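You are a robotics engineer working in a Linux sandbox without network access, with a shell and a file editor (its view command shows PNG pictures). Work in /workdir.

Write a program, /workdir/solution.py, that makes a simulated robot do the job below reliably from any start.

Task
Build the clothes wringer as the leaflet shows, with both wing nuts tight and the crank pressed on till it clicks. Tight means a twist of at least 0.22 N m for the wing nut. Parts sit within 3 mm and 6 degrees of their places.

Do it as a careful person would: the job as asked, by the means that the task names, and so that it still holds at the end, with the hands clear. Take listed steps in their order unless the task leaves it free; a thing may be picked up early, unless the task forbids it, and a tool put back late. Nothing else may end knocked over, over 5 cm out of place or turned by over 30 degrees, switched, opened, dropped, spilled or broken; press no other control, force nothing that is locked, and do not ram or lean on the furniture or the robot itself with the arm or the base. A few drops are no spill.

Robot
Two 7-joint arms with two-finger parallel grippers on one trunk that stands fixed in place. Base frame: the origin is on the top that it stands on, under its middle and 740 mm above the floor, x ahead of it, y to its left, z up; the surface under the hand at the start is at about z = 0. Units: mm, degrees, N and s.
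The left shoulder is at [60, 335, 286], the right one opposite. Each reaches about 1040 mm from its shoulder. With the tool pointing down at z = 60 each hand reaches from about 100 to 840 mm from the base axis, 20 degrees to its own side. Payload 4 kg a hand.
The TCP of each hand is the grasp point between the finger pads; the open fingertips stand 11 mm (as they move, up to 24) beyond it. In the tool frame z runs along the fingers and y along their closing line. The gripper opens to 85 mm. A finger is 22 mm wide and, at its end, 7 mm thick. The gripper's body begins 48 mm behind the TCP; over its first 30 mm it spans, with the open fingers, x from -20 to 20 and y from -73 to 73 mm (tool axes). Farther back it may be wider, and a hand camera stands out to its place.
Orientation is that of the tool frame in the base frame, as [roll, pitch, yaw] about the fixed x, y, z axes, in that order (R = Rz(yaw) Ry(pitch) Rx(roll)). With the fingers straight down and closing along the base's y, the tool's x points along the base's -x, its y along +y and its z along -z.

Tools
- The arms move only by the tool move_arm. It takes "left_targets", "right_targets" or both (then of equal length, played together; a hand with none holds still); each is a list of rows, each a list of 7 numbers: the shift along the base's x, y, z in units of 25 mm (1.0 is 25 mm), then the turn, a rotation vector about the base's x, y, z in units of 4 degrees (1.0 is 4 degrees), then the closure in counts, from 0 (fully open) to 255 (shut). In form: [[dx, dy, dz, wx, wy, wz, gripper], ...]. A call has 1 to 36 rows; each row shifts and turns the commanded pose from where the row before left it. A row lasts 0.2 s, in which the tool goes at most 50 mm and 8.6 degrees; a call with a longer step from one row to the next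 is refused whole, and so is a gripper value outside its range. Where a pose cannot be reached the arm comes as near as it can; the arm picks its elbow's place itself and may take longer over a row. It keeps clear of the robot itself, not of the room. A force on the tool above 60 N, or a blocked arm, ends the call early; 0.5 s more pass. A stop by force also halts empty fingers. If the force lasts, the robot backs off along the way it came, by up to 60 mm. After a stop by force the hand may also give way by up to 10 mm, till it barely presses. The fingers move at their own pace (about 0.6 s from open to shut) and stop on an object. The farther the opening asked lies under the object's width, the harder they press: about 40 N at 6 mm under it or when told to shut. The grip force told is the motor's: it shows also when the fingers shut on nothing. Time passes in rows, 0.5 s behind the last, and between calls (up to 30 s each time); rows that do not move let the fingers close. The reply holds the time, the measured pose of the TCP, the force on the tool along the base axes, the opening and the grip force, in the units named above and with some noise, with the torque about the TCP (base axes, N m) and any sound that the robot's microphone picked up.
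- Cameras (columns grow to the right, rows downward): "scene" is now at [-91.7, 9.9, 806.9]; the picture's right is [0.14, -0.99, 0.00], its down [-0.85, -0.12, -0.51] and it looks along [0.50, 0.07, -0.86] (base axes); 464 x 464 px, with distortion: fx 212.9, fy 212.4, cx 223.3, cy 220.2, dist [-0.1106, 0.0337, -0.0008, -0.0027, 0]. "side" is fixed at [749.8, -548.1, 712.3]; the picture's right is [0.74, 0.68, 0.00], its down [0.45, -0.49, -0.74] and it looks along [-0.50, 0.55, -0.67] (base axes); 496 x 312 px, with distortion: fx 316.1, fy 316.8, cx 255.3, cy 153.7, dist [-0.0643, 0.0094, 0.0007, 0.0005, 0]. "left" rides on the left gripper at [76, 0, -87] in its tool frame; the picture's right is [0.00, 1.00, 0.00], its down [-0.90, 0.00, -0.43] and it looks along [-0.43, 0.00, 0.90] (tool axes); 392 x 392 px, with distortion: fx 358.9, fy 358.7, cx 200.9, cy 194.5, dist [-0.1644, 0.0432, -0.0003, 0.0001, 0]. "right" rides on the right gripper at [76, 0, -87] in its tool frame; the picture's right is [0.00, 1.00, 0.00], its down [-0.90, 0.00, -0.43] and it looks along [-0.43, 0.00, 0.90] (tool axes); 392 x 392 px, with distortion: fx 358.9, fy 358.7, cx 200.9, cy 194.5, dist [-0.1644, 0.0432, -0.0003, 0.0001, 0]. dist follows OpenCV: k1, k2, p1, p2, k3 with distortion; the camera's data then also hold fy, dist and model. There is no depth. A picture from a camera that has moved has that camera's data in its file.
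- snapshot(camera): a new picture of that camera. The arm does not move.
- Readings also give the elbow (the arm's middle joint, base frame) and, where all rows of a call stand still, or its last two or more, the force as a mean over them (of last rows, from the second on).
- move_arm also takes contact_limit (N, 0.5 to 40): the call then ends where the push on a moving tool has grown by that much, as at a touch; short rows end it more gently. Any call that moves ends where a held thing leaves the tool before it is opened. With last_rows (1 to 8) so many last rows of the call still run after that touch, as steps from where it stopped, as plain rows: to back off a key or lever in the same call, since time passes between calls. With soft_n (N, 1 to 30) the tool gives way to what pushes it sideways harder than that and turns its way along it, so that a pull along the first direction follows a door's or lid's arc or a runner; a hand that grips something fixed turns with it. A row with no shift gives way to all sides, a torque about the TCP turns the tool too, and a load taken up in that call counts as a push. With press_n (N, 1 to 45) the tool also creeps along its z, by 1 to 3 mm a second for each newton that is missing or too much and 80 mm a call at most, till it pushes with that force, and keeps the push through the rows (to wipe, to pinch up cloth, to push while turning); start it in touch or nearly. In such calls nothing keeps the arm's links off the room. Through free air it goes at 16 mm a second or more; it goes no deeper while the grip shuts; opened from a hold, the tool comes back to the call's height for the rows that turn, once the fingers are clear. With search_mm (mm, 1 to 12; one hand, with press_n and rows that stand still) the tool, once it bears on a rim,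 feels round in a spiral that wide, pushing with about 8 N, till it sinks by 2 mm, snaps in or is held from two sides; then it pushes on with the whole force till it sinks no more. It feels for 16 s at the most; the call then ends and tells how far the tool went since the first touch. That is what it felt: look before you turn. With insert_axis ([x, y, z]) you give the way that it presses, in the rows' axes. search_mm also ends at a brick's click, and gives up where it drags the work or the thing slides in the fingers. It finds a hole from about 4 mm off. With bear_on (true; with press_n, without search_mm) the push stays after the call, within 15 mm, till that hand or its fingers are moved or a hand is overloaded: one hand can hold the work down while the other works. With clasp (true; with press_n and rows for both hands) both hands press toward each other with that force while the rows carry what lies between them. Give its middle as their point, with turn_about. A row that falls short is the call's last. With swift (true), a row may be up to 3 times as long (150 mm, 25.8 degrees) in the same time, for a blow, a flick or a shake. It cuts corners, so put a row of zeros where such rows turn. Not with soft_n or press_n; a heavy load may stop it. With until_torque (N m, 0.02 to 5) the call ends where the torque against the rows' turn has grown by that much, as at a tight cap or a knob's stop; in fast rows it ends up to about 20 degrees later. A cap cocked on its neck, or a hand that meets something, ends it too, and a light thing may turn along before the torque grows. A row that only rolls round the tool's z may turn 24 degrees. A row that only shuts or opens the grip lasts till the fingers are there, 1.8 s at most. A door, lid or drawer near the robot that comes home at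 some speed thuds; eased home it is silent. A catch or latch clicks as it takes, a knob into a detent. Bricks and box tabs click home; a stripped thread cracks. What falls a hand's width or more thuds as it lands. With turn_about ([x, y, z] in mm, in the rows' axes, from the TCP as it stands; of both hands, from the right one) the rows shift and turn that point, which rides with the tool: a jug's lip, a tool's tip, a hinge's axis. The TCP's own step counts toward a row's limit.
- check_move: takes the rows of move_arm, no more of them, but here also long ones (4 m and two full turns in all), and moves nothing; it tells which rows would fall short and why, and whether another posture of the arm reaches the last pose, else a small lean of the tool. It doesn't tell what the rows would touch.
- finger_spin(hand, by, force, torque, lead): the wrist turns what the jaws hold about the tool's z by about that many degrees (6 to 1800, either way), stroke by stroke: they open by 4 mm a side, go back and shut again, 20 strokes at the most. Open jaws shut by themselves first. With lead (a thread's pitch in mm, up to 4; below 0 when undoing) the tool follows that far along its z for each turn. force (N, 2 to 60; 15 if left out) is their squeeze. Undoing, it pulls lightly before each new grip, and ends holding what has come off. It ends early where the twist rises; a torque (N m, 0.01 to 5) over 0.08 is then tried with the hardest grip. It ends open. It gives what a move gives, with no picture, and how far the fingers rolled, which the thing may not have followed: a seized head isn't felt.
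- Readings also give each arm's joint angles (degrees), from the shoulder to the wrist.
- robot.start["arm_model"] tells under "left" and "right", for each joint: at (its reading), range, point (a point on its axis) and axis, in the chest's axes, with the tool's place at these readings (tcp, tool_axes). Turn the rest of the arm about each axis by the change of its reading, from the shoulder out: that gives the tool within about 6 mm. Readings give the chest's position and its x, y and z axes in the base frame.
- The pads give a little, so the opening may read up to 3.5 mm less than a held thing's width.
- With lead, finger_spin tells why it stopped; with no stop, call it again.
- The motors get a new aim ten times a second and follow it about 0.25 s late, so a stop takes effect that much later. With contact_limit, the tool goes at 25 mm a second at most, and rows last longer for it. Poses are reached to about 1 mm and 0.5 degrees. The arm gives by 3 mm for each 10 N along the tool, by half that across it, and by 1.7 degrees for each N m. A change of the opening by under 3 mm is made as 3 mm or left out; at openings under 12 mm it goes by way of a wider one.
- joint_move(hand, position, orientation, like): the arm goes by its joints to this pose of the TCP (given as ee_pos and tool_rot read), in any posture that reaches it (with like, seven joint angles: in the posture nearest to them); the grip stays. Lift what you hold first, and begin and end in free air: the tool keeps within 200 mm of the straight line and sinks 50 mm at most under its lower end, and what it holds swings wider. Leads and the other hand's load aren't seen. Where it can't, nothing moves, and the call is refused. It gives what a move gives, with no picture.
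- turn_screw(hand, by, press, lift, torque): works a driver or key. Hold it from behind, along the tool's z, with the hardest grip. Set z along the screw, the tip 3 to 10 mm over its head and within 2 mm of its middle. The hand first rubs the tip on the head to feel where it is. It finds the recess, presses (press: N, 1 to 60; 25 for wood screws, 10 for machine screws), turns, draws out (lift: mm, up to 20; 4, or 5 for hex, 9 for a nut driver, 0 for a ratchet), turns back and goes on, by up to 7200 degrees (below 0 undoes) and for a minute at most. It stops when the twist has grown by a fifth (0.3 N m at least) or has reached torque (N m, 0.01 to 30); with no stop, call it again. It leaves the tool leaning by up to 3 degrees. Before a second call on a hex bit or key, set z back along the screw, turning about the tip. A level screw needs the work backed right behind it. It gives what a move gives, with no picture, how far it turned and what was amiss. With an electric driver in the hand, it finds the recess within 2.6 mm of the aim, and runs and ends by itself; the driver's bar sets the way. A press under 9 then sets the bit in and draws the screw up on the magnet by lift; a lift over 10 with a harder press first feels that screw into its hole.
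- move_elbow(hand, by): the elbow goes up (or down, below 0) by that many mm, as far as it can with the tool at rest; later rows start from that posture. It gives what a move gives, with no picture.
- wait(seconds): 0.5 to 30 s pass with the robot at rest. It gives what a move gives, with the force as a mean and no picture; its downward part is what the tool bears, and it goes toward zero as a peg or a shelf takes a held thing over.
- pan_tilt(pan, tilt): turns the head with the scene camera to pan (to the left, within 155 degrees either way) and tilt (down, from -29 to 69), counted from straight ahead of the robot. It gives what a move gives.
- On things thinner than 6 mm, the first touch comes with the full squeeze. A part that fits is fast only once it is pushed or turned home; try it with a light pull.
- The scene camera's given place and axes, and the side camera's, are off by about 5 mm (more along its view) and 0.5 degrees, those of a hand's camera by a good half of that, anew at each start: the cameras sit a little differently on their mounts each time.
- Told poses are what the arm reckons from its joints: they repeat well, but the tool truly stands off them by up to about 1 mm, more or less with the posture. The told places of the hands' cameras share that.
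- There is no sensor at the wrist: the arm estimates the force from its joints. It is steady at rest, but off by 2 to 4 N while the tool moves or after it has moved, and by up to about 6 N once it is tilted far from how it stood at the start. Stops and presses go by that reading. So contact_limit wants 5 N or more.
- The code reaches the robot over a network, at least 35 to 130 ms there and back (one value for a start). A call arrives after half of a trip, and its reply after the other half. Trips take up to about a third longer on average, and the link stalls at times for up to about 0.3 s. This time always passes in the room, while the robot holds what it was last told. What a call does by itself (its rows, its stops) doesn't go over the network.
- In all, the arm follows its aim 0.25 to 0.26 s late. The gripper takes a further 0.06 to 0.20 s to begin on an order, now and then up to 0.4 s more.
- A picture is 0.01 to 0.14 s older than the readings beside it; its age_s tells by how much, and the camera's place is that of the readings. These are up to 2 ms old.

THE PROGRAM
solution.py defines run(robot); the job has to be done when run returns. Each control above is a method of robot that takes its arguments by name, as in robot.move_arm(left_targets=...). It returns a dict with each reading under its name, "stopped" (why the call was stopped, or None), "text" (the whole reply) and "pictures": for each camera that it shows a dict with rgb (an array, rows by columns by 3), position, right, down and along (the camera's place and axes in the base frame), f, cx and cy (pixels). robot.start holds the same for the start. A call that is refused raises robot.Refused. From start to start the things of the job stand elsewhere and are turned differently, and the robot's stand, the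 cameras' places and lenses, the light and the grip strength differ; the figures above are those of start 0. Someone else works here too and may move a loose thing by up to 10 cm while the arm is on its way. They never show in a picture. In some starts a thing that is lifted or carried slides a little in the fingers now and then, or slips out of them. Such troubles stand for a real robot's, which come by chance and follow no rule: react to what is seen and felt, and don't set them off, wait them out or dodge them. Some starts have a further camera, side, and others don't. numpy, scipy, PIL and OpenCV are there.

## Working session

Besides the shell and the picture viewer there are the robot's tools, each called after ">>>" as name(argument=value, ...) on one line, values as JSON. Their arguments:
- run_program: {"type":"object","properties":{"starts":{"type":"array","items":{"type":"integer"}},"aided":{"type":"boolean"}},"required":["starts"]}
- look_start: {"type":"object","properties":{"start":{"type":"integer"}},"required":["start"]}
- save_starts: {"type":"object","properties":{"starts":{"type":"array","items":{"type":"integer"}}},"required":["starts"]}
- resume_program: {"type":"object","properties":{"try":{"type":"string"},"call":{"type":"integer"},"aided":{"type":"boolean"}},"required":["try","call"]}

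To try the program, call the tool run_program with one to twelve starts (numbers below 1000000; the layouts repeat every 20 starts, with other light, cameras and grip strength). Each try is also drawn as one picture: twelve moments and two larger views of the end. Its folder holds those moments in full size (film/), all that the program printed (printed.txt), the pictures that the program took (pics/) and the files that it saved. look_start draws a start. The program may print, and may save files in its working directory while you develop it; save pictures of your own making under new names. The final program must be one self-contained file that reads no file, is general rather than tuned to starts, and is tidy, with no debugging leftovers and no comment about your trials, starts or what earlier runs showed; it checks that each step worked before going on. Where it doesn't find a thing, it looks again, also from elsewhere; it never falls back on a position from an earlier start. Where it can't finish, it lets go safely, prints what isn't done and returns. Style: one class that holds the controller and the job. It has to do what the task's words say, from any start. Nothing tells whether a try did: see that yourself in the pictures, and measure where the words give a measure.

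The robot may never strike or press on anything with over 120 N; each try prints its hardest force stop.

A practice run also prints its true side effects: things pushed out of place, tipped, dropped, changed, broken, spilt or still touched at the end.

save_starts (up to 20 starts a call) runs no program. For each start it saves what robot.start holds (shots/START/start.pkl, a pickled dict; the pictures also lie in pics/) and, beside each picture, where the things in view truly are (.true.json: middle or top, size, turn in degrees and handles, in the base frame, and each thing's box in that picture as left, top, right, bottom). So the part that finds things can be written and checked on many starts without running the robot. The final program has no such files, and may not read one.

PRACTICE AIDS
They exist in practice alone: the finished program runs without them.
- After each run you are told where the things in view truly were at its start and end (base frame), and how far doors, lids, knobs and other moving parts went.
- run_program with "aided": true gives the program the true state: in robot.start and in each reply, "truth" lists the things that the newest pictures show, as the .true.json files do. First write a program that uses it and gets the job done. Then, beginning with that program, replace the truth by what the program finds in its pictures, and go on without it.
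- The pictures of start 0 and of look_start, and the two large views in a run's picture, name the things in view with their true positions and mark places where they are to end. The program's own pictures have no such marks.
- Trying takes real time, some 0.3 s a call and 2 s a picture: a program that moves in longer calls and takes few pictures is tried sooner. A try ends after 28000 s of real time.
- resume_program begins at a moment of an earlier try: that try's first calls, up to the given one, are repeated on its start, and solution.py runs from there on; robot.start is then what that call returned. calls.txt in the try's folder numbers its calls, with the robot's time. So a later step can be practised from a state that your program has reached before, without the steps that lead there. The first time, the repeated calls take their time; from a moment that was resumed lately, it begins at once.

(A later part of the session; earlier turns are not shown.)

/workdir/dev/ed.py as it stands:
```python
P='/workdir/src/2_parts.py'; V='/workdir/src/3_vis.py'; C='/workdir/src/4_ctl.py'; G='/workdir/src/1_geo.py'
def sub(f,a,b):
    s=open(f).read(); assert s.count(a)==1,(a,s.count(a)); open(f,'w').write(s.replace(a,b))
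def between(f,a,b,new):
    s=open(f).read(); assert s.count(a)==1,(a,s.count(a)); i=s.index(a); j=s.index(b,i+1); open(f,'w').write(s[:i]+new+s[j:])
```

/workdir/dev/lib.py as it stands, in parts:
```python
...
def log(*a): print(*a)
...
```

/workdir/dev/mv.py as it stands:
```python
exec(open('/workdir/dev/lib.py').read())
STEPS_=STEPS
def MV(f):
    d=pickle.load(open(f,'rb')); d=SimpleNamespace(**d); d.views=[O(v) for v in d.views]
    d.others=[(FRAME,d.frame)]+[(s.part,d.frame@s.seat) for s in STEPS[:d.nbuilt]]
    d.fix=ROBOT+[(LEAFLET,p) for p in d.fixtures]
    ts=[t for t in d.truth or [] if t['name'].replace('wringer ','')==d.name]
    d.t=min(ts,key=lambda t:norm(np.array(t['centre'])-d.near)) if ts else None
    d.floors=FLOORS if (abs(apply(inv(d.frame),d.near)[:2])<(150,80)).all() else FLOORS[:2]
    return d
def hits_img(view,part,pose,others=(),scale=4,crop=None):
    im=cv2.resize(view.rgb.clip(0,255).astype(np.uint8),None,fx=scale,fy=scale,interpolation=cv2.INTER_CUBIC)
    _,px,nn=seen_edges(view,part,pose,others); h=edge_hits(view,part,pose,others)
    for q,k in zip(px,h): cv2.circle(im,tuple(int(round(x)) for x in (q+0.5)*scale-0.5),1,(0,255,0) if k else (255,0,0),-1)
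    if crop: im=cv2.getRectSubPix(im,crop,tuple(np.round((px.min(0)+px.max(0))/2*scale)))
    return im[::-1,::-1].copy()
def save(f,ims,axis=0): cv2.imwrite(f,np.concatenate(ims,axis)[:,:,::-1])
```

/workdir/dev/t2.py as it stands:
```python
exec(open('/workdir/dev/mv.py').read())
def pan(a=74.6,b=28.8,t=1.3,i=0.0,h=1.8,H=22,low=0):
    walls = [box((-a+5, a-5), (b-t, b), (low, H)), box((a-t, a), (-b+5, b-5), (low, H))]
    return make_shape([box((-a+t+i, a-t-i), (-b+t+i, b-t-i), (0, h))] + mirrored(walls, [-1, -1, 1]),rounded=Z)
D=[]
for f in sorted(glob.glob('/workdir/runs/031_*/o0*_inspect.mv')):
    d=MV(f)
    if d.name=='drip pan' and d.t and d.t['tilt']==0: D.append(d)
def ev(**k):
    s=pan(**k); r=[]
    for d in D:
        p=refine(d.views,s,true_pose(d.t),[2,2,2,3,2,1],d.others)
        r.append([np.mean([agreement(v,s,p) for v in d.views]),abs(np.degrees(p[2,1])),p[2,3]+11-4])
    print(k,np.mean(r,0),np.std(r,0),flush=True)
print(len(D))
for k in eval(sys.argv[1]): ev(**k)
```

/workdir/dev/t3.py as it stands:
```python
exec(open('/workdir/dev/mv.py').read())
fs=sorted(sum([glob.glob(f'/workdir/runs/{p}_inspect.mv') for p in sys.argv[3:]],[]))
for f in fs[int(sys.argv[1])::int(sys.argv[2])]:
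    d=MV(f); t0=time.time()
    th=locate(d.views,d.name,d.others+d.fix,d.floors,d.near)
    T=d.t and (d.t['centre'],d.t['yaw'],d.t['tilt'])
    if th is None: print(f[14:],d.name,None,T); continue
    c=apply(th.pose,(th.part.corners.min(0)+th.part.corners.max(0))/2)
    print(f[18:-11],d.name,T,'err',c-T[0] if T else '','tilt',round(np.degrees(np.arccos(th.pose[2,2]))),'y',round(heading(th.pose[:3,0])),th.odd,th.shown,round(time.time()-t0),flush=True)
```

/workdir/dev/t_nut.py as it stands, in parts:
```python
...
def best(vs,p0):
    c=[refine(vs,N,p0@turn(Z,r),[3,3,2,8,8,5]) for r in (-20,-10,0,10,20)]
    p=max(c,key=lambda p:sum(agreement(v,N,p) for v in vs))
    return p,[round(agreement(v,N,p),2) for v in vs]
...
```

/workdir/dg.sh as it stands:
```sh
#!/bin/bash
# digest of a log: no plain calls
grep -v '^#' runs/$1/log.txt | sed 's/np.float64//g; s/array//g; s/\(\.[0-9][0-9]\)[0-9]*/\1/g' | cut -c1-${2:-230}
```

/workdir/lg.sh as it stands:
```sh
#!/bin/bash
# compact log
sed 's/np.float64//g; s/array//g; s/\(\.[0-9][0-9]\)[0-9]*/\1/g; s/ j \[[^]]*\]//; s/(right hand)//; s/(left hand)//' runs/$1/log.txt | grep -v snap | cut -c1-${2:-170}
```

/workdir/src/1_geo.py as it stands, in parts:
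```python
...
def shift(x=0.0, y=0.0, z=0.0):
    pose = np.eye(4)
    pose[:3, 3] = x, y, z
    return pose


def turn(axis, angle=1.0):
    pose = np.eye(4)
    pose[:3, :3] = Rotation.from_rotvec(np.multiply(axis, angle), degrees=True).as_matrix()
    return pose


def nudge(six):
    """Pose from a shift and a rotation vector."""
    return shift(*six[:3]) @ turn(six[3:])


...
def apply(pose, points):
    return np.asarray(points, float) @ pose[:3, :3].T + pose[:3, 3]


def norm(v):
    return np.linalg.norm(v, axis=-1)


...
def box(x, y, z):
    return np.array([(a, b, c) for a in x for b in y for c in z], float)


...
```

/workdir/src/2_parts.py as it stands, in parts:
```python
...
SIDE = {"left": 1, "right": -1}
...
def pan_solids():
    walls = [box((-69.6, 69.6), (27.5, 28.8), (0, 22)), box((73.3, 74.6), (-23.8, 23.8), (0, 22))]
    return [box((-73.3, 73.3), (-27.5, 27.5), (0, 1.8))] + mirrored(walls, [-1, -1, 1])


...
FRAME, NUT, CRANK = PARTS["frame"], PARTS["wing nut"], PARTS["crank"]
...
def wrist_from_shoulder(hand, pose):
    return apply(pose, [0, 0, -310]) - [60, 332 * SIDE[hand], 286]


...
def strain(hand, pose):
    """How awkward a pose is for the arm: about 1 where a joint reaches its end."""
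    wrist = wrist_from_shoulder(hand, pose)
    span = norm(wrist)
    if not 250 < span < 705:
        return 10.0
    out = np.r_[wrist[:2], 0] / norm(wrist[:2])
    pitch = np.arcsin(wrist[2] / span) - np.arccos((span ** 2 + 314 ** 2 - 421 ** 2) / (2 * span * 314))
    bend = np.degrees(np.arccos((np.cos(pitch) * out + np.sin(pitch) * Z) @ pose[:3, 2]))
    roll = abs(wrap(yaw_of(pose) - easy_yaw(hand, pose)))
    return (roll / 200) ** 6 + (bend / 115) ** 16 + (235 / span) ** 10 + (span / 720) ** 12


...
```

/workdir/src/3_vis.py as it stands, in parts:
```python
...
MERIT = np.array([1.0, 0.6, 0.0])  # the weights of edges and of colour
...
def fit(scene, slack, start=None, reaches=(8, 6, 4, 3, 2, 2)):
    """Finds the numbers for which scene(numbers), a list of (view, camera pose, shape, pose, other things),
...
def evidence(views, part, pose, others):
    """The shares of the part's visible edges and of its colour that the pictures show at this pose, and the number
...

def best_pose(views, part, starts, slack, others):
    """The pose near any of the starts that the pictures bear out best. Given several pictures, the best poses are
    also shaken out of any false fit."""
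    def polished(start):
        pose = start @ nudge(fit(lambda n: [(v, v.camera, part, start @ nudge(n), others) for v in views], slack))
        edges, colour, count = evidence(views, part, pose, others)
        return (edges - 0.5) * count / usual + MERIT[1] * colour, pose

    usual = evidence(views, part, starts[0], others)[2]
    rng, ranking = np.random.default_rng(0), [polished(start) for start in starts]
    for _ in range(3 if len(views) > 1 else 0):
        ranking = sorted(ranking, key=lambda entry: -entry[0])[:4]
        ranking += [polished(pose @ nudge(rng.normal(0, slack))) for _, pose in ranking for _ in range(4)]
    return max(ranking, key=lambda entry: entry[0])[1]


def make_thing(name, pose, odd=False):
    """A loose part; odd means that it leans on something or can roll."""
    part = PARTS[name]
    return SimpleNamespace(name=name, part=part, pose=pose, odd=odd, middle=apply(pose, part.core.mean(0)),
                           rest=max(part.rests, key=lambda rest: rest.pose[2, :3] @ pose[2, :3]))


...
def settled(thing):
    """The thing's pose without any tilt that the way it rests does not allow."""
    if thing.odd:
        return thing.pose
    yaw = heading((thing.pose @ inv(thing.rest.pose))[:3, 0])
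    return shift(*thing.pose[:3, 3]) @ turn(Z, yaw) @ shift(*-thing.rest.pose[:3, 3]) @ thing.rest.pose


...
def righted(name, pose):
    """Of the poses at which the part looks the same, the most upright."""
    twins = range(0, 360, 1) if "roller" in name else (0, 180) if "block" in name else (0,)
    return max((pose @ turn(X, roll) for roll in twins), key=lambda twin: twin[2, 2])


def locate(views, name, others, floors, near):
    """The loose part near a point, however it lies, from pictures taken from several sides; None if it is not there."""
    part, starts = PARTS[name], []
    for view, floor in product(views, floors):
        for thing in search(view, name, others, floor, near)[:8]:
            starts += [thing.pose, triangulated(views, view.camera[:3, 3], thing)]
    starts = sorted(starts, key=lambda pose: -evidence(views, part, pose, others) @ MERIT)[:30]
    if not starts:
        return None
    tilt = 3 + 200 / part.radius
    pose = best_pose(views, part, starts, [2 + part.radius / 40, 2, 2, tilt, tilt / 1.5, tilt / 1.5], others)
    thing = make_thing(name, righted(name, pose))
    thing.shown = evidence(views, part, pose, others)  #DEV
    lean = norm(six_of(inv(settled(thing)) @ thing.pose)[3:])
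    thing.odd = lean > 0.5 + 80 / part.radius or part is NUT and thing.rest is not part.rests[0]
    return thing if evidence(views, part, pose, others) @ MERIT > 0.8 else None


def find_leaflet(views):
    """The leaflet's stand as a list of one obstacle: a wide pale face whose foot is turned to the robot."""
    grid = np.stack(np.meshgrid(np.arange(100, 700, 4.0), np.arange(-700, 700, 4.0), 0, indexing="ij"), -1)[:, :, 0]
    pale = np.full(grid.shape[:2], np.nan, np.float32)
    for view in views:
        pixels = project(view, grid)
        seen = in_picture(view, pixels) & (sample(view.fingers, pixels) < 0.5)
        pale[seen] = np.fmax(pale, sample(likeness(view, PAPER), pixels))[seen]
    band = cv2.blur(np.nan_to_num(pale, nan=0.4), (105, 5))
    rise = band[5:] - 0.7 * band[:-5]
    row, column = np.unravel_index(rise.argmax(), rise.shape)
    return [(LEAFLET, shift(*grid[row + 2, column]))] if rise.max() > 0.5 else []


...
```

```bash
cd /workdir && export OMP_NUM_THREADS=1; (python3 dev/t2.py "[dict(a=75,b=29.2,t=2.3),dict(a=75.2,b=29.2,t=2.5),dict(a=75,b=29.0,t=2.0)]" >/tmp/a1 & python3 dev/t2.py "[dict(a=75.3,b=29.4,t=2.3),dict(a=75,b=29.2,t=2.3,h=2.5),dict(a=75,b=29.2,t=2.3,h=1.2)]" > /tmp/a2; wait); cat /tmp/a1 /tmp/a2; ./dg.sh 031_start68 200 | grep -v "^found\|^near\|^frame\|^watch\|^held\|^calib" | sed -n 1,200p | cut -c1-190
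```

```text
15
{'a': 75, 'b': 29.2, 't': 2.3} [ 0.81  0.67 11.58] [0.04 0.39 0.25]
{'a': 75.2, 'b': 29.2, 't': 2.5} [ 0.8   0.86 11.66] [0.03 0.57 0.26]
{'a': 75, 'b': 29.0, 't': 2.0} [ 0.81  0.93 11.45] [0.04 0.38 0.32]
15
{'a': 75.3, 'b': 29.4, 't': 2.3} [ 0.79  0.51 11.05] [0.04 0.37 0.27]
{'a': 75, 'b': 29.2, 't': 2.3, 'h': 2.5} [ 0.81  0.64 11.47] [0.04 0.3  0.31]
{'a': 75, 'b': 29.2, 't': 2.3, 'h': 1.2} [ 0.8   0.68 11.66] [0.03 0.48 0.19]
unsure [] []
plan crank 0.51 left 0.12 ((0.05), 0) 0 lean [24.87 2.94 -0. ] [-31.87 9.4 0. ] w 24 89 -78
plan crank 1.18 left 0.12 ((0.05), 0) 0 lean [24.87 2.94 -0. ] [34.66 -22.66 0. ] w 24 89 106
==== KEEP drip pan 58
inspect drip pan [278.74 241.92 23.29] 0 [0.01 0.07 -1. ] True [0.88 0.92] TRUE [280.0, 243.0, 15.0] y0.0 t0 d[1.15 -2.52 19.17]
plan drip pan None 0
plan drip pan 3.17 left 0.03 ((0.00), 8) 3.0 lean [-4.19 14.69 0. ] [-0.18 15. 0. ] w 58 179 -179
aside [281.45 243.43 26. -180. -1.05 -0. ] [-1.27 14.41 0. ]
inspect drip pan [283.15 241.62 24.08] -180 [-0. -0.06 -1. ] True [0.94 0.91] TRUE [282.0, 243.0, 15.0] y0.0 t0 d[1.17 2.56 19.96]
plan drip pan None 0
plan drip pan 3.27 left 0.73 ((9.17e-07), 8) 0.79 lean [-2.36 59.93 0. ] [-0.7 60. 0. ] w 58 -2 -179
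aside [281.45 243.43 68.61 89.71 0.52 -155.38] [-0.67 60.6 0. ]
inspect drip pan [322.88 241.93 1.92] -179 [0.02 0.02 1. ] False [0.71 0.91] TRUE [323.0, 243.0, 15.0] y1.0 t180 d[-0.1 -1.03 2.1 ]
plan drip pan 0.52 right 0.01 ((0.08), 0) 0 lean [-0.78 -9.11 0. ] [9.91 1.34 -0. ] w 58 -179 -82
POKE drip pan [0. 0.] -2.7
SEATED drip pan 3 True 0.6 [-0.02 0.14 -0.6 0.36 -0.26 -0.06] [0.59 0.91]
==== KEEP bearing block 174
plan bearing block 0.92 left 0.0 ((0.55), 44) 0 lean [0.03 -9.99 0. ] [-1.34 9.91 0. ] w 26 -180 8
inspect bearing block [204.08 -279.69 15.21] -90 [-0. -0.01 1. ] False [0.69 0.49]
plan bearing block 1.07 left 0.05 ((0.55), 44) 0 lean [0.17 -9.38 0. ] [-1.34 9.91 0. ] w 26 -180 8
TROUBLE bearing block the fingers met something
unsure [] []
SEATED bearing block 3 False 5.6 [-1.79 -0.49 -5.32 -1.35 -0.84 2.5 ] [0.42 0.01]
plan bearing block 0.9 left 0.0 ((0.55), 44) 0 lean [0.1 -9.99 0. ] [-1.34 9.91 0. ] w 26 -179 8
inspect bearing block [248.4 -255.04 14.81] 90 [0.01 0. 1. ] False [0.89 0.8 ]
plan bearing block 0.96 left 0.0 ((0.55), 44) 0 lean [0.53 -9.94 0. ] [-1.34 9.91 0. ] w 26 180 8
POKE bearing block [0. 0.] -0.19
SEATED bearing block 3 True 0.8 [0.25 -0.15 -0.75 0.13 0.23 0.01] [0.9 0.85] TRUE [318.0, 90.0, 56.0] y98.0 t0 d[-0.64 0.4 1.37]
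==== KEEP bearing block 311
inspect bearing block [204.06 -279.65 15.04] 90 [-0. 0.01 1. ] False [0.93 0.82] TRUE [205.0, -280.0, 15.0] y-90.0 t0 d[-0.36 -0.94 -0.03]
plan bearing block 0.98 left 0.04 ((0.55), 44) 0 lean [-0.18 -9.7 0. ] [1.34 -9.91 0. ] w 26 -180 -172
TROUBLE bearing block the fingers met something
unsure [] []
SEATED bearing block 3 False 7.8 [-6.83 -2.92 -2.2 -2.88 -0.88 -0.34] [0.38 0.06] TRUE [318.0, 90.0, 56.0] y98.0 t0 d[195.93 4.31 -0.46]
inspect bearing block [204.46 -279.53 15.66] 90 [0.01 -0.01 1. ] False [0.85 0.79] TRUE [205.0, -280.0, 15.0] y-90.0 t0 d[-0.48 -0.53 -0.66]
plan bearing block 1.59 left 0.05 ((0.64), 44) 0 lean [0.72 -10.29 0. ] [1.34 -9.91 0. ] w 26 -180 -172
TROUBLE bearing block the fingers met something
unsure [] []
SEATED bearing block 3 False 8.0 [4.75 6.42 0.02 1.23 -0.29 2.65] [0.4 0. ] TRUE [318.0, 90.0, 56.0] y98.0 t0 d[184.06 -14.17 -0.89]
inspect bearing block [204.15 -279.49 15.28] 90 [0. 0. 1.] False [0.86 0.81] TRUE [205.0, -280.0, 15.0] y-90.0 t0 d[-0.51 -0.85 -0.28]
plan bearing block 2.0 left 0.04 ((0.55), 44) 0 lean [0.27 -9.88 0. ] [1.34 -9.91 0. ] w 26 -180 -172
TROUBLE bearing block the fingers met something
unsure ['crank roller', 'top roller', 'top bar', 'wing nut', 'wing nut', 'crank'] [('crank roller', [280.0, 391.0, 24.0], -90.0, 90), ('top roller', [265.0, 321.0, 24.0], -90.0, 90), ('top b
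SEATED bearing block 3 False 11.5 [11.48 0.32 0.74 -3.57 -1.06 1.78] [0.38 0.14] TRUE [318.0, 90.0, 56.0] y98.0 t0 d[177.84 -5.37 -3.93]
inspect bearing block [203.96 -279.54 15.07] -90 [-0.01 -0.01 1. ] False [0.91 0.82] TRUE [205.0, -280.0, 15.0] y-90.0 t0 d[0.46 1.04 -0.06]
plan bearing block 2.12 left 0.61 ((0.64), 44) 0 lean [0.53 10.33 -0. ] [1.34 -9.91 0. ] w 26 0 -172
INJECTED DROP
TROUBLE bearing block it slipped out of the fingers
unsure [] []
SEATED bearing block 3 False 8.0 [-5.73 -1.35 -5.36 -1.93 -1.55 2.14] [0.44 0.06] TRUE [221.0, -239.0, 15.0] y-76.0 t0 d[-113.54 147.54 -27.52]
inspect bearing block [220.6 -239.56 15.08] 104 [-0.02 0. 1. ] False [0.88 0.83] TRUE [221.0, -239.0, 15.0] y-76.0 t0 d[0.45 -0.53 -0.07]
plan bearing block 0.85 left 0.0 ((0.55), 44) 0 lean [1.42 -9.67 0. ] [1.34 -9.91 0. ] w 26 -166 -172
REFUSED joint_move it found no way there; nothing moved
REFUSED joint_move it found no way there; nothing moved
POKE bearing block [0. 0.] -0.09
SEATED bearing block 3 True 1.0 [-0.31 -0.03 -0.91 -0.19 1.41 2.46] [0.89 0.78]
==== KEEP crank roller 683
inspect crank roller [261.66 390.96 24.2 ] 0 [0. 0. 1.] False [0.79 0.93]
plan crank roller 0.81 left 0.0 ((0.04), 0) 0 lean [0.28 19.99 -0. ] [-19.82 -2.69 0. ] w 40 0 98
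POKE crank roller [0. 0.] 0.67
SEATED crank roller 3 True 1.1 [0.34 0.88 0.53 -1.37 -0.06 0.05] [0.84 0.91]
==== KEEP top roller 728
inspect top roller [264.91 321.29 23.78] 0 [0. 0.01 1. ] False [0.82 0.96]
plan top roller 0.7 left 0.01 ((0.15), 0) 0 lean [0.32 19.86 -0. ] [19.82 2.69 -0. ] w 40 180 98
INJECTED DROP
TROUBLE top roller it slipped out of the fingers
unsure [] []
SEATED top roller 3 False 13.3 [12.17 -1.6 5.05 -2.71 -0.21 -0.05] [0.36 0. ]
inspect top roller [258.88 224.21 23.47] 177 [0.01 -0.01 1. ] False [0.83 0.93]
plan top roller 0.22 right 0.0 ((0.01), 0) 0 lean [0.01 -9.43 0. ] [9.91 1.34 -0. ] w 40 177 -82
POKE top roller [0. 0.] 0.26
SEATED top roller 3 True 1.8 [-1.65 0.66 -0.42 -1. -0.21 -0.08] [0.91 0.93] TRUE [330.0, -6.0, 112.0] y-172.0 t90 d[0.09 -0.1 0.03]
==== KEEP pressure block 839
plan pressure block 0.5 right 0.0 ((0.29), 0) 0 lean [-0.66 -9.99 0. ] [1.34 -9.91 0. ] w 26 176 -172
inspect pressure block [393.62 -270.55 19.29] 87 [0.01 -0.01 1. ] False [0.86 0.84] TRUE [394.0, -270.0, 18.0] y87.0 t0 d[0.55 -0.34 -1.29]
plan pressure block 0.51 right 0.0 ((0.29), 0) 0 lean [-0.09 -10.31 0. ] [1.34 -9.91 0. ] w 26 177 -172
POKE pressure block [0. 0.] -0.29
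SEATED pressure block 3 True 1.1 [-0.29 -0.59 0.94 -0.19 1.15 1.39] [0.87 0.65] TRUE [319.0, 90.0, 132.0] y98.0 t1 d[0.68 -0.87 -0.38]
==== KEEP pressure block 893
inspect pressure block [310.39 -255.3 18.27] 90 [0. 0. 1.] False [0.9 0.85] TRUE [311.0, -255.0, 18.0] y-90.0 t0 d[0.3 -0.61 -0.27]
plan pressure block 0.59 right 0.0 ((0.29), 0) 0 lean [0.17 10.11 -0. ] [-1.34 9.91 0. ] w 26 180 -172
POKE pressure block [0. 0.] 0.22
SEATED pressure block 3 True 1.8 [0.04 -0.41 1.73 -0.2 -0.74 1.18] [0.89 0.74] TRUE [344.0, -99.0, 132.0] y-82.0 t0 d[-0.53 -0.38 -1.17]
==== KEEP leaf spring 944
inspect leaf spring [279.36 -319.53 4.78] 180 [-0. -0.01 1. ] False [0.92 0.93] TRUE [280.0, -319.0, 13.0] y0.0 t0 d[-0.64 -0.52 -0.78]
plan leaf spring 0.4 right 0.04 ((0.00), 0) 0 lean [0.35 9.98 -0. ] [-9.91 -1.34 0. ] w 26 180 -82
INJECTED DROP
TROUBLE leaf spring it slipped out of the fingers
unsure [] []
SEATED leaf spring 3 False 3.6 [-1.38 -2.92 1.51 1.27 -1.23 0.1 ] [0.33 0. ] TRUE [240.0, -25.0, 14.0] y105.0 t159 d[-10.17 92.27 -144.22]
inspect leaf spring [241.92 -24.93 22.69] 104 [0.1 -0.32 -0.94] True [0.91 0.67] TRUE [240.0, -25.0, 14.0] y105.0 t159 d[-1.38 3.82 17.32]
plan leaf spring None 0
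plan leaf spring None 0
TROUBLE leaf spring no hand can get at it
unsure ['leaf spring'] [('leaf spring', [240.0, -25.0, 14.0], 105.0, 159)]
SEATED leaf spring 3 False 8.5 [-2.41 7.93 -1.79 1.38 -1.21 -0.09] [0.33 0.01] TRUE [240.0, -25.0, 14.0] y105.0 t159 d[-8.83 81.27 -140.88]
inspect leaf spring [242.36 -24.96 22.07] 104 [0.1 -0.33 -0.94] True [0.88 0.61] TRUE [240.0, -25.0, 14.0] y105.0 t159 d[-1.09 3.51 16.84]
plan leaf spring None 0
plan leaf spring None 0
TROUBLE leaf spring no hand can get at it
unsure ['leaf spring', 'top bar', 'wing nut', 'wing nut', 'crank'] [('leaf spring', [240.0, -25.0, 14.0], 105.0, 159), ('top bar', [280.0, -401.0, 12.0], 0.0, 0), ('wing nut', [177.0, 110.0,
SEATED leaf spring 3 False 1.1 [-0.76 0.6 0.45 -1.15 -0.33 0.22] [0.34 0. ] TRUE [240.0, -25.0, 14.0] y105.0 t159 d[-8.11 94.81 -139.23]
inspect leaf spring [313.07 5.5 34.06] 98 [-0.01 -0.14 0.99] True [0.83 0.79] TRUE [240.0, -25.0, 14.0] y105.0 t159 d[-19.73 79.92 -18.36]
plan leaf spring None 0
plan leaf spring None 0
TROUBLE leaf spring no hand can get at it
unsure [] []
SEATED leaf spring 3 False 2.4 [-1.12 0.73 1.96 0.66 -1.28 -0.22] [0.29 0. ] TRUE [240.0, -25.0, 14.0] y105.0 t159 d[-11.05 90. -143.55]
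inspect leaf spring [241.82 -24.84 22.72] 104 [0.1 -0.3 -0.95] True [0.91 0.66] TRUE [240.0, -25.0, 14.0] y105.0 t159 d[-1.45 3.54 17.4 ]
plan leaf spring None 0
plan leaf spring None 0
TROUBLE leaf spring no hand can get at it
unsure ['leaf spring', 'top bar', 'wing nut', 'wing nut', 'crank'] [('leaf spring', [240.0, -25.0, 14.0], 105.0, 159), ('top bar', [280.0, -401.0, 12.0], 0.0, 0), ('wing nut', [177.0, 110.0,
SEATED leaf spring 3 False 3.1 [-1.39 -2.71 0.71 1.23 -1.19 0.7 ] [0.32 0. ] TRUE [240.0, -25.0, 14.0] y105.0 t159 d[-9.02 92.37 -143.49]
inspect leaf spring [314.46 -16.41 52.71] 98 [-0.05 0.09 -0.99] True [0.65 0.68] TRUE [240.0, -25.0, 14.0] y105.0 t159 d[3.69 -78.94 40.6 ]
plan leaf spring None 0
plan leaf spring None 0
TROUBLE leaf spring no hand can get at it
unsure [] []
SEATED leaf spring 3 False 1.6 [-1.52 -0.2 -0.57 0.77 -0.87 0.24] [0.33 0. ] TRUE [240.0, -25.0, 14.0] y105.0 t159 d[-8.92 90.91 -141.21]
inspect leaf spring [318.31 -16.28 22.06] -80 [-0.21 0.16 0.97] True [0.74 0.84] TRUE [240.0, -25.0, 14.0] y105.0 t159 d[-0.78 -80.48 -4.8 ]
plan leaf spring None 0
plan leaf spring None 0
TROUBLE leaf spring no hand can get at it
unsure ['leaf spring'] [('leaf spring', [240.0, -25.0, 14.0], 105.0, 159)]
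SEATED leaf spring 3 False 3.3 [1.06 -3.09 0.73 -1.41 1.98 0.66] [0.37 0. ] TRUE [240.0, -25.0, 14.0] y105.0 t159 d[-3.48 99.15 -139.37]
inspect leaf spring [241.96 -24.95 21.3 ] 105 [0.1 -0.3 -0.95] True [0.89 0.71] TRUE [240.0, -25.0, 14.0] y105.0 t159 d[-1.11 3.03 16.1 ]
plan leaf spring None 0
plan leaf spring None 0
TROUBLE leaf spring no hand can get at it
END 2738.9
```

```bash
cd /workdir && cat > dev/e1.py <<'EOF'
exec(open('/workdir/dev/ed.py').read())
sub(P,"walls = [box((-69.6, 69.6), (27.5, 28.8), (0, 22)), box((73.3, 74.6), (-23.8, 23.8), (0, 22))]","walls = [box((-70, 70), (27, 29.3), (0, 22)), box((72.8, 75.1), (-24.3, 24.3), (0, 22))]")
sub(P,"box((-73.3, 73.3), (-27.5, 27.5), (0, 1.8))","box((-72.8, 72.8), (-27, 27), (0, 2))")
EOF
python3 dev/e1.py; ./lg.sh 031_start68 230 | awk '/KEEP bearing block 174/{f=1} f{print; if(/TROUBLE/) exit}' | tail -14; ls runs/031_start68 | grep -E "o(19|20)[0-9]_near.jpg"
```

```text
#191 t403/812 12 r [213.1 -239.7 359.8] [-159.1 -11.5 143.3] F [-0.8 0.3 -0.7] T [-0.09 0.09 0.2 ] o 85.3 0.0
#192 t406/815 11 r [299.8 -521.1 360. ] [-180. 0.2 90. ] F [-0.4 -0.7 0.3] T [0.05 0.1 0.06] o 85.3 0.1
#193 t407/815 move_elbow r {'by': 300} [299.7 -520.8 360.1] [-180. 0.2 90.1] F [-0.2 -0.7 0.2] T [0.06 0.11 0.05] o 85.3 0.1
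#194 t408/816 2 r [299.5 -519.8 358.9] [-180. 0.2 90.1] F [-0.7 0.2 0.6] T [-0.02 -0.12 -0.05] o 85.3 0.1
#195 t414/821 25 l [194.7 -279.4 290.3] [179.8 -10. 0.4] F [0.6 -1.6 -0.5] T [0.06 -0.15 -0.07] o 84.8 0.0
#196 t416/823 move_elbow l {'by': 300} [194.6 -279.2 290.4] [179.7 -10. 0.4] F [0.5 -1.1 0.2] T [-0.06 -0.1 0.06] o 84.8 0.1
#197 t418/825 9 l [196.4 -279.9 107. ] [-180. -10. 0.3] F [0.8 -1.1 0.4] T [-0.17 0.01 0.11] o 84.8 0.0
near [0.81 -0.56 -0.1 ] [204.89 -280.25 15.11] [-0. -0.01 89.99] 0.91
#199 t420/826 2 l [197.5 -280.4 96. ] [179.9 -10. 0.4] F [0.7 0.4 0.5] T [-0.33 0.24 0.02] o 84.8 0.1
#200 t421/827 3 l [197. -280.6 95.9] [179.9 -10. 0.8] F [0.61 0.86 0.76] T [-0.33 0.25 -0.01] o 37.2 0.0
#201 t422/828 2 l [196.3 -280.4 71. ] [179.9 -10. 0.8] F [1.7 0.2 -1.3] T [-0.23 -0.05 -0.04] o 37.2 0.1
near [-0.03 0.13 -0.28] [204.86 -280.12 14.83] [0. -0.01 89.99] 0.71
#203 t426/832 14 l {'contact_limit': 8} [196.5 -280.7 54.9] [179.9 -10. 0.8] F [0.8 -1.1 1. ] T [-0.15 0.13 -0.07] o 37.2 0.1
TROUBLE bearing block the fingers met something
o198_near.jpg
o202_near.jpg
```

```bash
cd /workdir && grep "^#203" runs/031_start68/log.txt; grep -n "^#" runs/031_start68/log.txt | grep "contact_limit': 8" | cut -c1-260 | head -8; sed -n 200,205p runs/031_start68/calls.txt | cut -c1-300
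```

```text
#203 t426/832 14 l {'contact_limit': 8} [196.5 -280.7 54.9] [179.9 -10. 0.8] F [0.8 -1.1 1. ] T [-0.15 0.13 -0.07] o 37.2 0.1 j [81 56 -2 66 14 58 -90]
97:#74 t153/376 13 l {'contact_limit': 8} [284.1 242.7 34.1] [175.4 14. -0.9] F [1.3 -0.2 0.4] T [-0.24 0.4 0.06] o 69.2 0.1 j [20 33 11 133 -26 30 15]
111:#85 t168/396 7 l {'contact_limit': 8} [286.3 243.7 42.2] [178.9 14.5 0.5] F [0.7 -1.8 0.1] T [-0.08 0.08 0.1 ] o 58.8 17.6 j [25 32 15 132 -22 33 8]
141:#110 t226/523 13 l {'contact_limit': 8} [330.2 244.5 24.6] [-175.6 -58.8 176. ] F [-1.4 -2.2 0.1] T [-0.12 0.21 -0.22] o 69.2 0.1 j [-6 70 -25 83 8 88 160]
155:#121 t245/552 7 l {'contact_limit': 8} [304.7 243.3 119.9] [178.2 60.6 -1.5] F [-0.6 -2.8 -1.8] T [-0.05 0.45 -0.18] o 58.8 17.7 j [15 54 10 91 -13 96 2]
186:#148 t306/662 14 r {'contact_limit': 8} [314.7 242.3 30.3] [-179.8 -10. 0.6] F [0.1 -0.9 -0.3] T [0.13 0. 0.22] o 69.2 0.0 j [61 58 -19 69 32 55 -89]
254:#203 t426/832 14 l {'contact_limit': 8} [196.5 -280.7 54.9] [179.9 -10. 0.8] F [0.8 -1.1 1. ] T [-0.15 0.13 -0.07] o 37.2 0.1 j [81 56 -2 66 14 58 -90]
352:#282 t594/1094 14 l {'contact_limit': 8} [241.2 -256. 40.3] [-179.9 -9.8 0.8] F [1.1 -1.9 0.8] T [0.07 -0.02 0.18] o 37.2 0.0 j [76 55 -3 70 15 54 -87]
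424:#342 t723/1270 13 l {'contact_limit': 8} [196.6 -280.5 63.2] [-179.9 -10.1 0.8] F [2. -0.6 1.1] T [-0.16 0.33 0.06] o 37.7 0.0 j [90 56 16 66 -4 59 -80]
200 421.3 s move_arm
201 422.3 s move_arm
202 422.4 s snapshot
203 426.0 s move_arm
204 427.4 s move_arm
205 429.2 s move_arm
```

```bash
cd /workdir && grep -c "did not get there" runs/031_*/log.txt; sed 's/np.float64//g; s/array//g; s/\(\.[0-9][0-9]\)[0-9]*/\1/g; s/ F \[[^]]*\] T \[[^]]*\]//' runs/031_start64/log.txt | grep -v "snap\|^found" | awk '{a[NR]=$0} /did not get there/{for(i=NR-14;i<=NR;i++)print a[i]; c++; if(c==2) exit}' | cut -c1-200
```

```text
runs/031_start60/log.txt:4
runs/031_start61/log.txt:0
runs/031_start63/log.txt:1
runs/031_start64/log.txt:7
runs/031_start65/log.txt:0
runs/031_start67/log.txt:0
runs/031_start68/log.txt:0
runs/031_start69/log.txt:1
runs/031_start70/log.txt:5
runs/031_start71/log.txt:3
runs/031_start72/log.txt:0
runs/031_start73/log.txt:0
plan drip pan 2.19 right 0.25 ((9.17e-07), 8) 0.79 lean [0.71 -60.13 0. ] [0.08 -60. 0. ] w 58 179 0
#65 t137/366 8 l [313.7 176.7 360.9] [-168.3 -4.1 27. ] o 85.2 0.0 j [40 4 1 94 8 92 -67]
#66 t141/369 18 l [300.6 519.4 359.8] [179.9 0. -90.1] o 85.2 0.0 j [48 -12 74 99 11 84 115]
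#67 t142/370 move_elbow l {'by': 300} [300.3 519.5 359.9] [179.9 0.1 -90. ] o 85.2 0.2 j [37 -7 68 99 7 84 121]
#68 t143/371 2 l [300.2 520.8 359.8] [179.9 0.1 -90. ] o 85.2 0.0 j [37 -7 69 99 7 84 121]
#69 t150/376 22 r [191.2 35.1 306.3] [160.1 -43. 27.7] o 85.2 0.0 j [-27 -35 -101 106 13 57 -66] ["right hand out of reach, approached as far as the arm can: row 17 (row 17: the arm would meet the rob
#70 t152/378 move_elbow r {'by': 300} [191.3 34.9 306.8] [160.2 -43. 27.7] o 85.2 0.1 j [-52 -18 -145 106 39 68 -92]
REFUSED joint_move it found no way there; nothing moved
#71 t155/380 6 r [178.9 97.9 299.5] [165.1 -50.6 19. ] o 85.2 0.1 j [-67 -26 -166 97 47 75 -108] ["right hand out of reach, approached as far as the arm can: row 3 (row 3: the arm would meet the robot
#72 t156/380 move_elbow r {'by': 300} [178.9 97.7 299.6] [165.1 -50.6 19.1] o 85.2 0.2 j [-67 -26 -166 98 47 75 -108]
REFUSED joint_move it found no way there; nothing moved
#73 t157/381 4 r [179. 97.7 299.6] [165.1 -50.6 19.1] o 85.2 0.0 j [-67 -26 -166 98 47 75 -108] ["right hand out of reach, approached as far as the arm can: row 1 (row 1: the arm would meet the robot'
#74 t157/382 move_elbow r {'by': 300} [178.9 97.7 299.6] [165.1 -50.6 19.1] o 85.2 0.0 j [-67 -26 -166 98 47 75 -108]
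REFUSED joint_move it found no way there; nothing moved
TROUBLE drip pan the arm did not get there
plan drip pan 3.34 right 0.45 ((9.17e-07), 8) 1.79 lean [0.54 -59.28 0. ] [29.93 52. -0. ] w 58 179 150
#318 t693/1300 10 l [291. 271. 360.1] [174.3 -48.3 -116.6] o 85.2 0.1 j [-10 14 13 101 -28 108 144]
#319 t696/1302 11 l [300.5 520.2 360.3] [179.9 -0.2 -90. ] o 85.2 0.0 j [-17 -1 21 98 0 83 128]
#320 t696/1303 move_elbow l {'by': 300} [300.5 520.1 360.4] [179.9 -0.2 -90.1] o 85.2 0.0 j [-17 -1 21 98 0 83 128]
#321 t698/1303 2 l [300.6 520.1 359. ] [179.9 -0.2 -90.1] o 85.2 0.1 j [-17 -1 21 98 0 83 128]
#322 t705/1309 22 r [185.3 11.9 307.2] [159. -40.7 30.3] o 85.2 0.0 j [-22 -47 -81 109 -8 57 -40] ["right hand out of reach, approached as far as the arm can: row 16 (row 16: the arm would meet the ro
#323 t708/1312 move_elbow r {'by': 300} [186. 11.2 307.6] [159.1 -40.8 30.3] o 85.2 0.0 j [-51 -15 -146 110 40 69 -92]
REFUSED joint_move it found no way there; nothing moved
#324 t709/1313 7 r [185.1 12.3 307.6] [159.1 -40.8 30.3] o 85.2 0.1 j [-51 -15 -146 110 40 69 -92] ["right hand out of reach, approached as far as the arm can: row 1 (row 1: the arm would meet the rob
#325 t710/1314 move_elbow r {'by': 300} [185.1 12.3 307.6] [159.1 -40.8 30.3] o 85.2 0.1 j [-51 -15 -146 110 40 69 -92]
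REFUSED joint_move it found no way there; nothing moved
#326 t710/1315 7 r [185. 12.3 307.6] [159.1 -40.8 30.3] o 85.2 0.0 j [-51 -15 -146 110 40 69 -92] ["right hand out of reach, approached as far as the arm can: row 1 (row 1: the arm would meet the robo
#327 t711/1315 move_elbow r {'by': 300} [185.1 12.3 307.6] [159.1 -40.8 30.3] o 85.2 0.0 j [-51 -15 -146 110 40 69 -92]
REFUSED joint_move it found no way there; nothing moved
TROUBLE drip pan the arm did not get there
```

```bash
cd /workdir && cat > dev/t4.py <<'EOF'
exec(open('/workdir/dev/lib.py').read())
rows=[]
for f in sorted(glob.glob('/workdir/runs/03*/log.txt')+glob.glob('/workdir/runs/02[5-9]*/log.txt')):
    for l in open(f):
        m=re.match(r"#(\d+) t\S+ (\d+) ([lr]) (?:\{.*?\} )?\[(.*?)\] \[(.*?)\].* j \[(.*?)\](.*)",l)
        if not m: continue
        h='left' if m[3]=='l' else 'right'; p=shift(*map(float,m[4].split())); p[:3,:3]=Rotation.from_euler('xyz',list(map(float,m[5].split())),degrees=True).as_matrix()
        w=wrist_from_shoulder(h,p); s=np.array([60,332*SIDE[h]]); t=np.clip(-s@w[:2]/(w[:2]@w[:2]),0,1)
        mast=norm(s+t*w[:2]); other=norm(s+w[:2]-s*[1,-1])
        rows.append((mast,other,'meet the robot' in m[7],f[14:-8],m[1],h,p[:3,3],m[6],s+w[:2],m[7][:0]))
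print(len(rows))
seen=set()
for r in rows:
    if r[2] and (r[3],round(r[0]/8)) not in seen: seen.add((r[3],round(r[0]/8))); print('HIT',np.round(r[:2]),*r[3:])
ok=[r for r in rows if not r[2]]
seen=set()
for r in sorted(ok,key=lambda r:r[0])[:150]:
    if (r[3],round(r[0]/8)) not in seen: seen.add((r[3],round(r[0]/8))); print('ok',np.round(r[:2]),*r[3:])
print(np.percentile([r[0] for r in ok],[0.1,0.5,1,2,5]),np.percentile([r[1] for r in ok],[0.1,0.5,1,2,5]))
EOF
python3 dev/t4.py | cut -c1-150 | head -70
```

```text
18328
HIT [  4. 180.] 031_start60 389 right [212.2 269.7 115.7] 97 54 -6 91 81 64 -144 [-38.53 181.  ] 
HIT [  7. 182.] 031_start60 391 right [210.3 272.8  65.4] 99 61 -4 89 84 64 -149 [-43.98 182.23] 
HIT [ 24. 310.] 031_start64 69 right [191.2  35.1 306.3] -27 -35 -101 106 13 57 -66 [-33.86  36.12] 
HIT [ 36. 266.] 031_start64 71 right [178.9  97.9 299.5] -67 -26 -166 97 47 75 -108 [-65.93  97.9 ] 
HIT [ 51. 361.] 031_start64 567 right [199.6   5.1 364.5] -27 -15 -122 110 44 71 -93 [-50.19 -11.72] 
HIT [ 53. 363.] 031_start64 569 right [198.2   5.  363.8] -37 -12 -136 110 48 74 -97 [-51.16 -13.83] 
HIT [ 17. 299.] 031_start64 629 right [201.9  47.8 304.4] -32 -34 -107 105 18 56 -72 [-28.52  46.43] 
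HIT [ 30. 276.] 031_start69 291 right [266.9 143.  294.7] -42 -39 -109 109 24 28 -80 [24.61 58.03] 
HIT [  9. 285.] 031_start69 593 right [245.8 123.6 295.3] -39 -37 -110 109 28 35 -82 [ 1.02 53.25] 
HIT [  2. 238.] 031_start69 597 right [240.9 180.2 156.8] -80 -44 -175 107 80 56 -146 [-16.9  106.24] 
HIT [ 58. 368.] 031_start70 103 right [193.3   3.3 366.6] -25 -14 -120 110 44 72 -94 [-55.07 -17.08] 
HIT [ 17. 305.] 031_start70 239 right [197.9  36.1 305.2] -29 -36 -101 106 12 57 -62 [-27.28  40.17] 
HIT [ 29. 255.] 031_start70 241 right [185.9 101.3 298.8] -65 -28 -162 96 45 74 -103 [-58.12 105.58] 
HIT [ 21. 302.] 031_start70 302 right [196.5  45.3 304.3] -31 -33 -108 105 19 57 -72 [-32.36  44.55] 
HIT [ 63. 374.] 031_start70 762 right [184.9  -7.3 362.2] -22 -14 -119 110 42 73 -92 [-59.01 -22.63] 
HIT [ 62. 373.] 031_start71 243 right [188.4  -5.1 364.1] -23 -14 -120 110 43 73 -91 [-58.54 -21.52] 
HIT [ 23. 311.] 031_start71 355 right [192.4  35.8 305.5] -27 -36 -100 106 13 57 -65 [-32.46  35.54] 
HIT [ 34. 272.] 031_start71 357 right [182.   88.1 300.9] -60 -26 -155 99 43 71 -103 [-60.09  88.37] 
HIT [ 58. 368.] 031_start71 417 right [191.5  -4.3 364.2] -24 -14 -120 110 43 73 -91 [-55.15 -17.23] 
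HIT [ 50. 268.] 031_start71 602 right [294.  142.6 294.1] -46 -40 -109 108 23 26 -76 [47.99 64.25] 
ok [  1. 166.] 031_start60 505 right [221.  279.3 290. ] -74 -40 -166 82 60 60 -112 [-34.02 195.73] 
ok [  1. 240.] 031_start69 602 right [240.5 179.5 329.3] -62 -28 -150 98 57 55 -110 [-17.15 105.02] 
ok [  3. 223.] 031_start72 424 right [208.4 239.6 131.3] 90 49 -16 103 91 66 -134 [-26.98 126.4 ] 
ok [  5. 181.] 031_start60 390 right [212.2 269.7 115.5] 98 55 -5 91 81 64 -144 [-39.87 180.7 ] 
ok [  7. 257.] 031_start69 662 right [228.8 173.5  77.3] 90 56 -17 109 93 72 -165 [-25.72  90.03] 
ok [  9. 161.] 031_start70 741 right [249.4 192.1 133.6] 101 54 4 89 63 70 40 [-21.22 192.9 ] 
ok [ 13. 156.] 031_start60 581 right [237.7 282.5 184.8] 90 49 -14 88 82 69 -112 [-14.94 194.89] 
ok [ 15. 146.] 031_start63 454 right [242.  288.9 290.5] 78 46 -37 80 87 86 -123 [-13.47 205.79] 
ok [ 16. 214.] 031_start69 657 right [254.1 210.6 289.1] 67 42 -51 97 91 91 -131 [ -1.21 126.85] 
ok [ 17. 238.] 031_start64 240 right [258.2 189.  289.5] 126 33 43 105 56 43 -114 [  3.84 100.62] 
ok [ 18. 152.] 031_start70 507 right [262.6 192.8 108.7] 92 57 -9 88 71 76 35 [ -6.4  195.18] 
ok [ 18. 221.] 026_start9 607 left [299.4 -63.5 259.5] -15 105 72 96 28 [   3.71 -118.  ] 
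ok [ 20. 126.] 031_start67 753 right [261.8 239.9 177. ] 96 52 -1 82 66 72 -136 [ -6.28 224.35] 
ok [ 21. 166.] 031_start60 607 right [246.7 282.6 293.2] 90 37 -11 87 76 66 -35 [  0.63 177.11] 
ok [ 22. 233.] 031_start69 300 right [261.9 190.1  52.4] 100 57 5 108 91 53 -164 [  9.68 104.05] 
ok [ 22. 149.] 031_start64 256 right [268.7 193.1 112.7] 92 56 -8 89 71 75 37 [ -0.33 195.65] 
ok [ 22. 160.] 031_start71 620 right [270.1 191.5 289.7] 92 38 -7 86 66 80 55 [  1.45 183.17] 
ok [ 23. 184.] 031_start72 427 right [244.2 266.2  83. ] 88 56 -14 97 95 63 -136 [  6.52 156.08] 
[  6.47  20.31  32.04  71.99 125.37] [ 97.16 127.73 147.89 175.06 216.41]
```

```bash
cd /workdir && cat > dev/e1.py <<'EOF'
exec(open('/workdir/dev/ed.py').read())
between(V,'def best_pose(','def make_thing(','''def best_pose(views, part, starts, slack, others, twins=()):
    """The pose near any of the starts that the pictures bear out best. Given several pictures, the best poses are
    also shaken out of any false fit, and tried with the twins, turns that leave the outline much the same."""
    def polished(start):
        pose = start @ nudge(fit(lambda n: [(v, v.camera, part, start @ nudge(n), others) for v in views], slack))
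        edges, colour, count = evidence(views, part, pose, others)
        return (edges - 0.5) * count / usual + MERIT[1] * colour, pose

    usual = evidence(views, part, starts[0], others)[2]
    rng, ranking = np.random.default_rng(0), [polished(start) for start in starts]
    for _ in range(3 if len(views) > 1 else 0):
        ranking = sorted(ranking, key=lambda entry: -entry[0])[:4]
        ranking += [polished(pose @ change) for _, pose in ranking
                    for change in [*twins, *map(nudge, rng.normal(0, slack, (4, 6)))]]
    return max(ranking, key=lambda entry: entry[0])[1]


''')
between(V,'    tilt = 3 + 200 / part.radius\n','def find_leaflet(','''    tilt, flip = 3 + 200 / part.radius, shift(z=np.ptp(part.corners[:, 2]) + 2 * part.corners[:, 2].min()) @ turn(X, 180)
    pose = best_pose(views, part, starts, [2 + part.radius / 40, 2, 2, tilt, tilt / 1.5, tilt / 1.5], others, [flip])
    thing = make_thing(name, righted(name, pose))
    thing.shown = evidence(views, part, pose, others)  #DEV
    askew = norm(apply(settled(thing), part.corners) - apply(thing.pose, part.corners)).max()
    thing.odd = askew > 1.8 or part is NUT and thing.rest is not part.rests[0]
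    return thing if evidence(views, part, pose, others) @ MERIT > 0.8 else None


''')
sub(P,'''    return (roll / 200) ** 6 + (bend / 115) ** 16 + (235 / span) ** 10 + (span / 720) ** 12
''','''    shoulder = np.array([60, 332 * SIDE[hand]])
    to_mast = norm(shoulder + np.clip(-shoulder @ out[:2], 0, norm(wrist[:2])) * out[:2])
    to_body = max(min(to_mast, norm(wrist[:2] + [0, 2 * shoulder[1]]) - 35), 75)
    return (roll / 200) ** 6 + (bend / 115) ** 16 + (235 / span) ** 10 + (span / 720) ** 12 + (95 / to_body) ** 10
''')
sub(P,"about 1 where a joint reaches its end.","about 1 where a joint reaches its end or the arm nears the robot.")
EOF
python3 dev/e1.py; export OMP_NUM_THREADS=1; (python3 dev/t3.py 0 1 '031_start60/o313' '031_start63/o615' '031_start67/o378' '031_start60/o063'  '031_start65/o220' '031_start73/o360' '031_start72/o417' '031_start73/o160' > /tmp/a1 &  python3 dev/t3.py 2 21 '031_*/o*' > /tmp/a2; wait); cat /tmp/a1 /tmp/a2; cat dev/t_plan.py
```

```text
start60/o063 drip pan ([280.0, 293.0, 15.0], 0.0, 0) err [ 0.42 -0.72  0.01] tilt 1 y 180 False [   0.9     0.91 1405.  ] 14
start60/o313 drip pan ([280.0, 315.0, 38.0], 90.0, 18) err [-0.25  0.96 -0.48] tilt 18 y -90 True [   0.78    0.84 1394.  ] 14
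start63/o615 drip pan ([281.0, 315.0, 38.0], 90.0, 18) err [-0.18  0.19  0.16] tilt 17 y 90 True [   0.69    0.89 1405.  ] 15
start65/o220 drip pan ([322.0, 342.0, 15.0], 0.0, 180) err [-0.17 -0.15 -6.89] tilt 176 y -180 True [  0.71   0.85 502.  ] 13
start67/o378 drip pan ([314.0, 232.0, 21.0], 33.0, 6) err [ 0.1  -0.53  0.35] tilt 6 y 33 True [   0.74    0.9  1406.  ] 13
start72/o417 drip pan ([290.0, 282.0, 21.0], 31.0, 174) err [-0.91 -1.48 -3.63] tilt 167 y 31 True [  0.59   0.84 653.  ] 12
start73/o160 drip pan ([332.0, 343.0, 15.0], 0.0, 0) err [-0.43 -0.01  0.09] tilt 0 y 180 False [   0.8     0.89 1404.  ] 14
start73/o360 drip pan ([330.0, 343.0, 15.0], 0.0, 180) err [ 0.29  0.73 -5.39] tilt 174 y -1 True [  0.62   0.85 702.  ] 12
start60/o170 drip pan ([316.0, 290.0, 15.0], -3.0, 180) err [ 0.64 -0.07 -8.56] tilt 172 y -3 True [  0.74   0.89 560.  ] 14
start61/o452 drip pan ([300.0, 343.0, 15.0], 1.0, 0) err [ 0.14 -0.69  0.31] tilt 1 y 1 False [   0.81    0.91 1404.  ] 15
start63/o579 drip pan ([320.0, 292.0, 15.0], -1.0, 180) err [ 0.02  0.14 -5.04] tilt 175 y -1 True [  0.59   0.91 788.  ] 15
start65/o485 drip pan ([284.0, 343.0, 15.0], 0.0, 180) err [-0.44  0.25 -5.34] tilt 175 y 0 True [  0.65   0.85 698.  ] 13
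start68/o099 drip pan ([282.0, 243.0, 15.0], 0.0, 0) err [ 0.43 -0.84  0.18] tilt 2 y -180 False [   0.77    0.89 1403.  ] 13
start68/o953 leaf spring ([280.0, -319.0, 13.0], 0.0, 0) err [-0.65 -0.58  0.33] tilt 0 y 180 False [  0.92   0.93 706.  ] 15
start70/o409 drip pan ([288.0, 194.0, 15.0], 1.0, 180) err [ 0.18  1.11 -4.41] tilt 177 y -179 True [  0.65   0.87 573.  ] 12
start71/o597 drip pan ([324.0, 196.0, 15.0], 18.0, 180) err [-0.49 -0.22 -4.67] tilt 178 y 18 True [  0.69   0.9  549.  ] 12
start72/o904 drip pan ([314.0, 319.0, 40.0], 121.0, 162) err [-2.03  0.32 -4.64] tilt 161 y -60 True [  0.73   0.82 698.  ] 12
import sys,glob,json,time
src=open('/workdir/solution.py').read(); exec(src)
OUT=[]
def log(*a): OUT.append(a)
def world(s):
    T={}
    for f in glob.glob(f'/workdir/shots/{s}/**/*.true.json',recursive=True):
        d=json.load(open(f)); d=d if isinstance(d,list) else d.get('things',d)
        for t in d: T[t['name'],tuple(t['centre'])]=t
    w=Wringer.__new__(Wringer); w.hand='left'; w.load=None; w.built=[]; w.loose=[]; w.shunned=[]; w.fixtures=list(ROBOT); w.berths={}; w.laid=[]
    for t in T.values():
        n=t['name'].replace('wringer ','')
        if n=='frame': w.frames={h:true_pose(t) for h in SIDE}
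        elif n=='leaflet': w.fixtures.append((LEAFLET,shift(t['centre'][0]-96,t['centre'][1])))
        elif n in PARTS: w.loose.append(make_thing(n,true_pose(t))); w.berths[n]=shift(*true_pose(t)[:2,3],4)@turn(Z,heading(true_pose(t)[:3,0]))
    return w
def chain(w,st,thing):
    """plans till it can be fitted"""
    out=[]; w.laid=[]
    for k in range(4):
        p=w.plan_step(st,[thing])
        if p: out.append(f"{p.hand[0]}{p.cost:.1f}"); w.hand=p.hand; break
        p=w.plan_laying_out(thing)
        if not p: out.append('NONE'); break
        P=w.frames['left']@p.place
        out.append(f"[{p.hand[0]}{p.cost:.1f} w{p.hold.width} {norm(lean_of(thing.pose@p.hold.tool)):.0f}>{norm(lean_of(P@p.hold.tool)):.0f} up{P[2,2]:.1f}]")
        w.loose=[t for t in w.loose if t is not thing]; w.laid.append(shift(*-p.place[:3,3])@p.place)
        if P[2,2]>0.4 and st.name!='crank': P=level(P); P=shift(z=(182 if st.part is NUT else 4)-apply(P,st.part.corners)[:,2].min())@P
        thing=make_thing(st.name,righted(st.name,P)); w.loose.append(thing)
    w.loose=[t for t in w.loose if t is not thing]
    return ''.join(out)
if __name__=='__main__':
  mode=sys.argv[1]
  for s in map(int,sys.argv[2:]):
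    w=world(s); rng=np.random.default_rng(s)
    t0=time.time(); w.choose_crank_end(); line=[]
    for st in STEPS:
        thing=[t for t in w.loose if t.name==st.name][0]
        if st.part is NUT and abs(thing.pose[2,2])<.7: thing.pose=thing.pose@turn(Z,18)
        if mode=='odd':
            w.forget(thing); F=w.frames['left']
            for _ in range(200):
                k=rng.integers(len(st.part.rests)); u=rng.random()
                P=shift(*(u*thing.pose[:2,3]+(1-u)*F[:2,3]+rng.normal(0,50,2)))@turn(Z,rng.uniform(0,360))@st.part.rests[k].pose
                P=shift(z=11.5 if gap(st.part,P,*w.assembly()[0])<0 else 0)@P
                if all(gap(st.part,P,*o)>-0.5 for o in w.assembly()+w.fixtures+[(t.part,t.pose) for t in w.loose]) and abs(apply(inv(F),P[:3,3])[1])>30: break
            thing=make_thing(st.name,P); w.loose.append(thing); tag=f"{k}@{apply(inv(F),P[:3,3])[:2].round().astype(int)}"
        else: tag=''
        line.append(f"{st.name[:5]}{tag} "+chain(w,st,thing)); w.built.append((st.part,st.seat))
    print(s,' | '.join(line),f'{time.time()-t0:.0f}s',flush=True)
```

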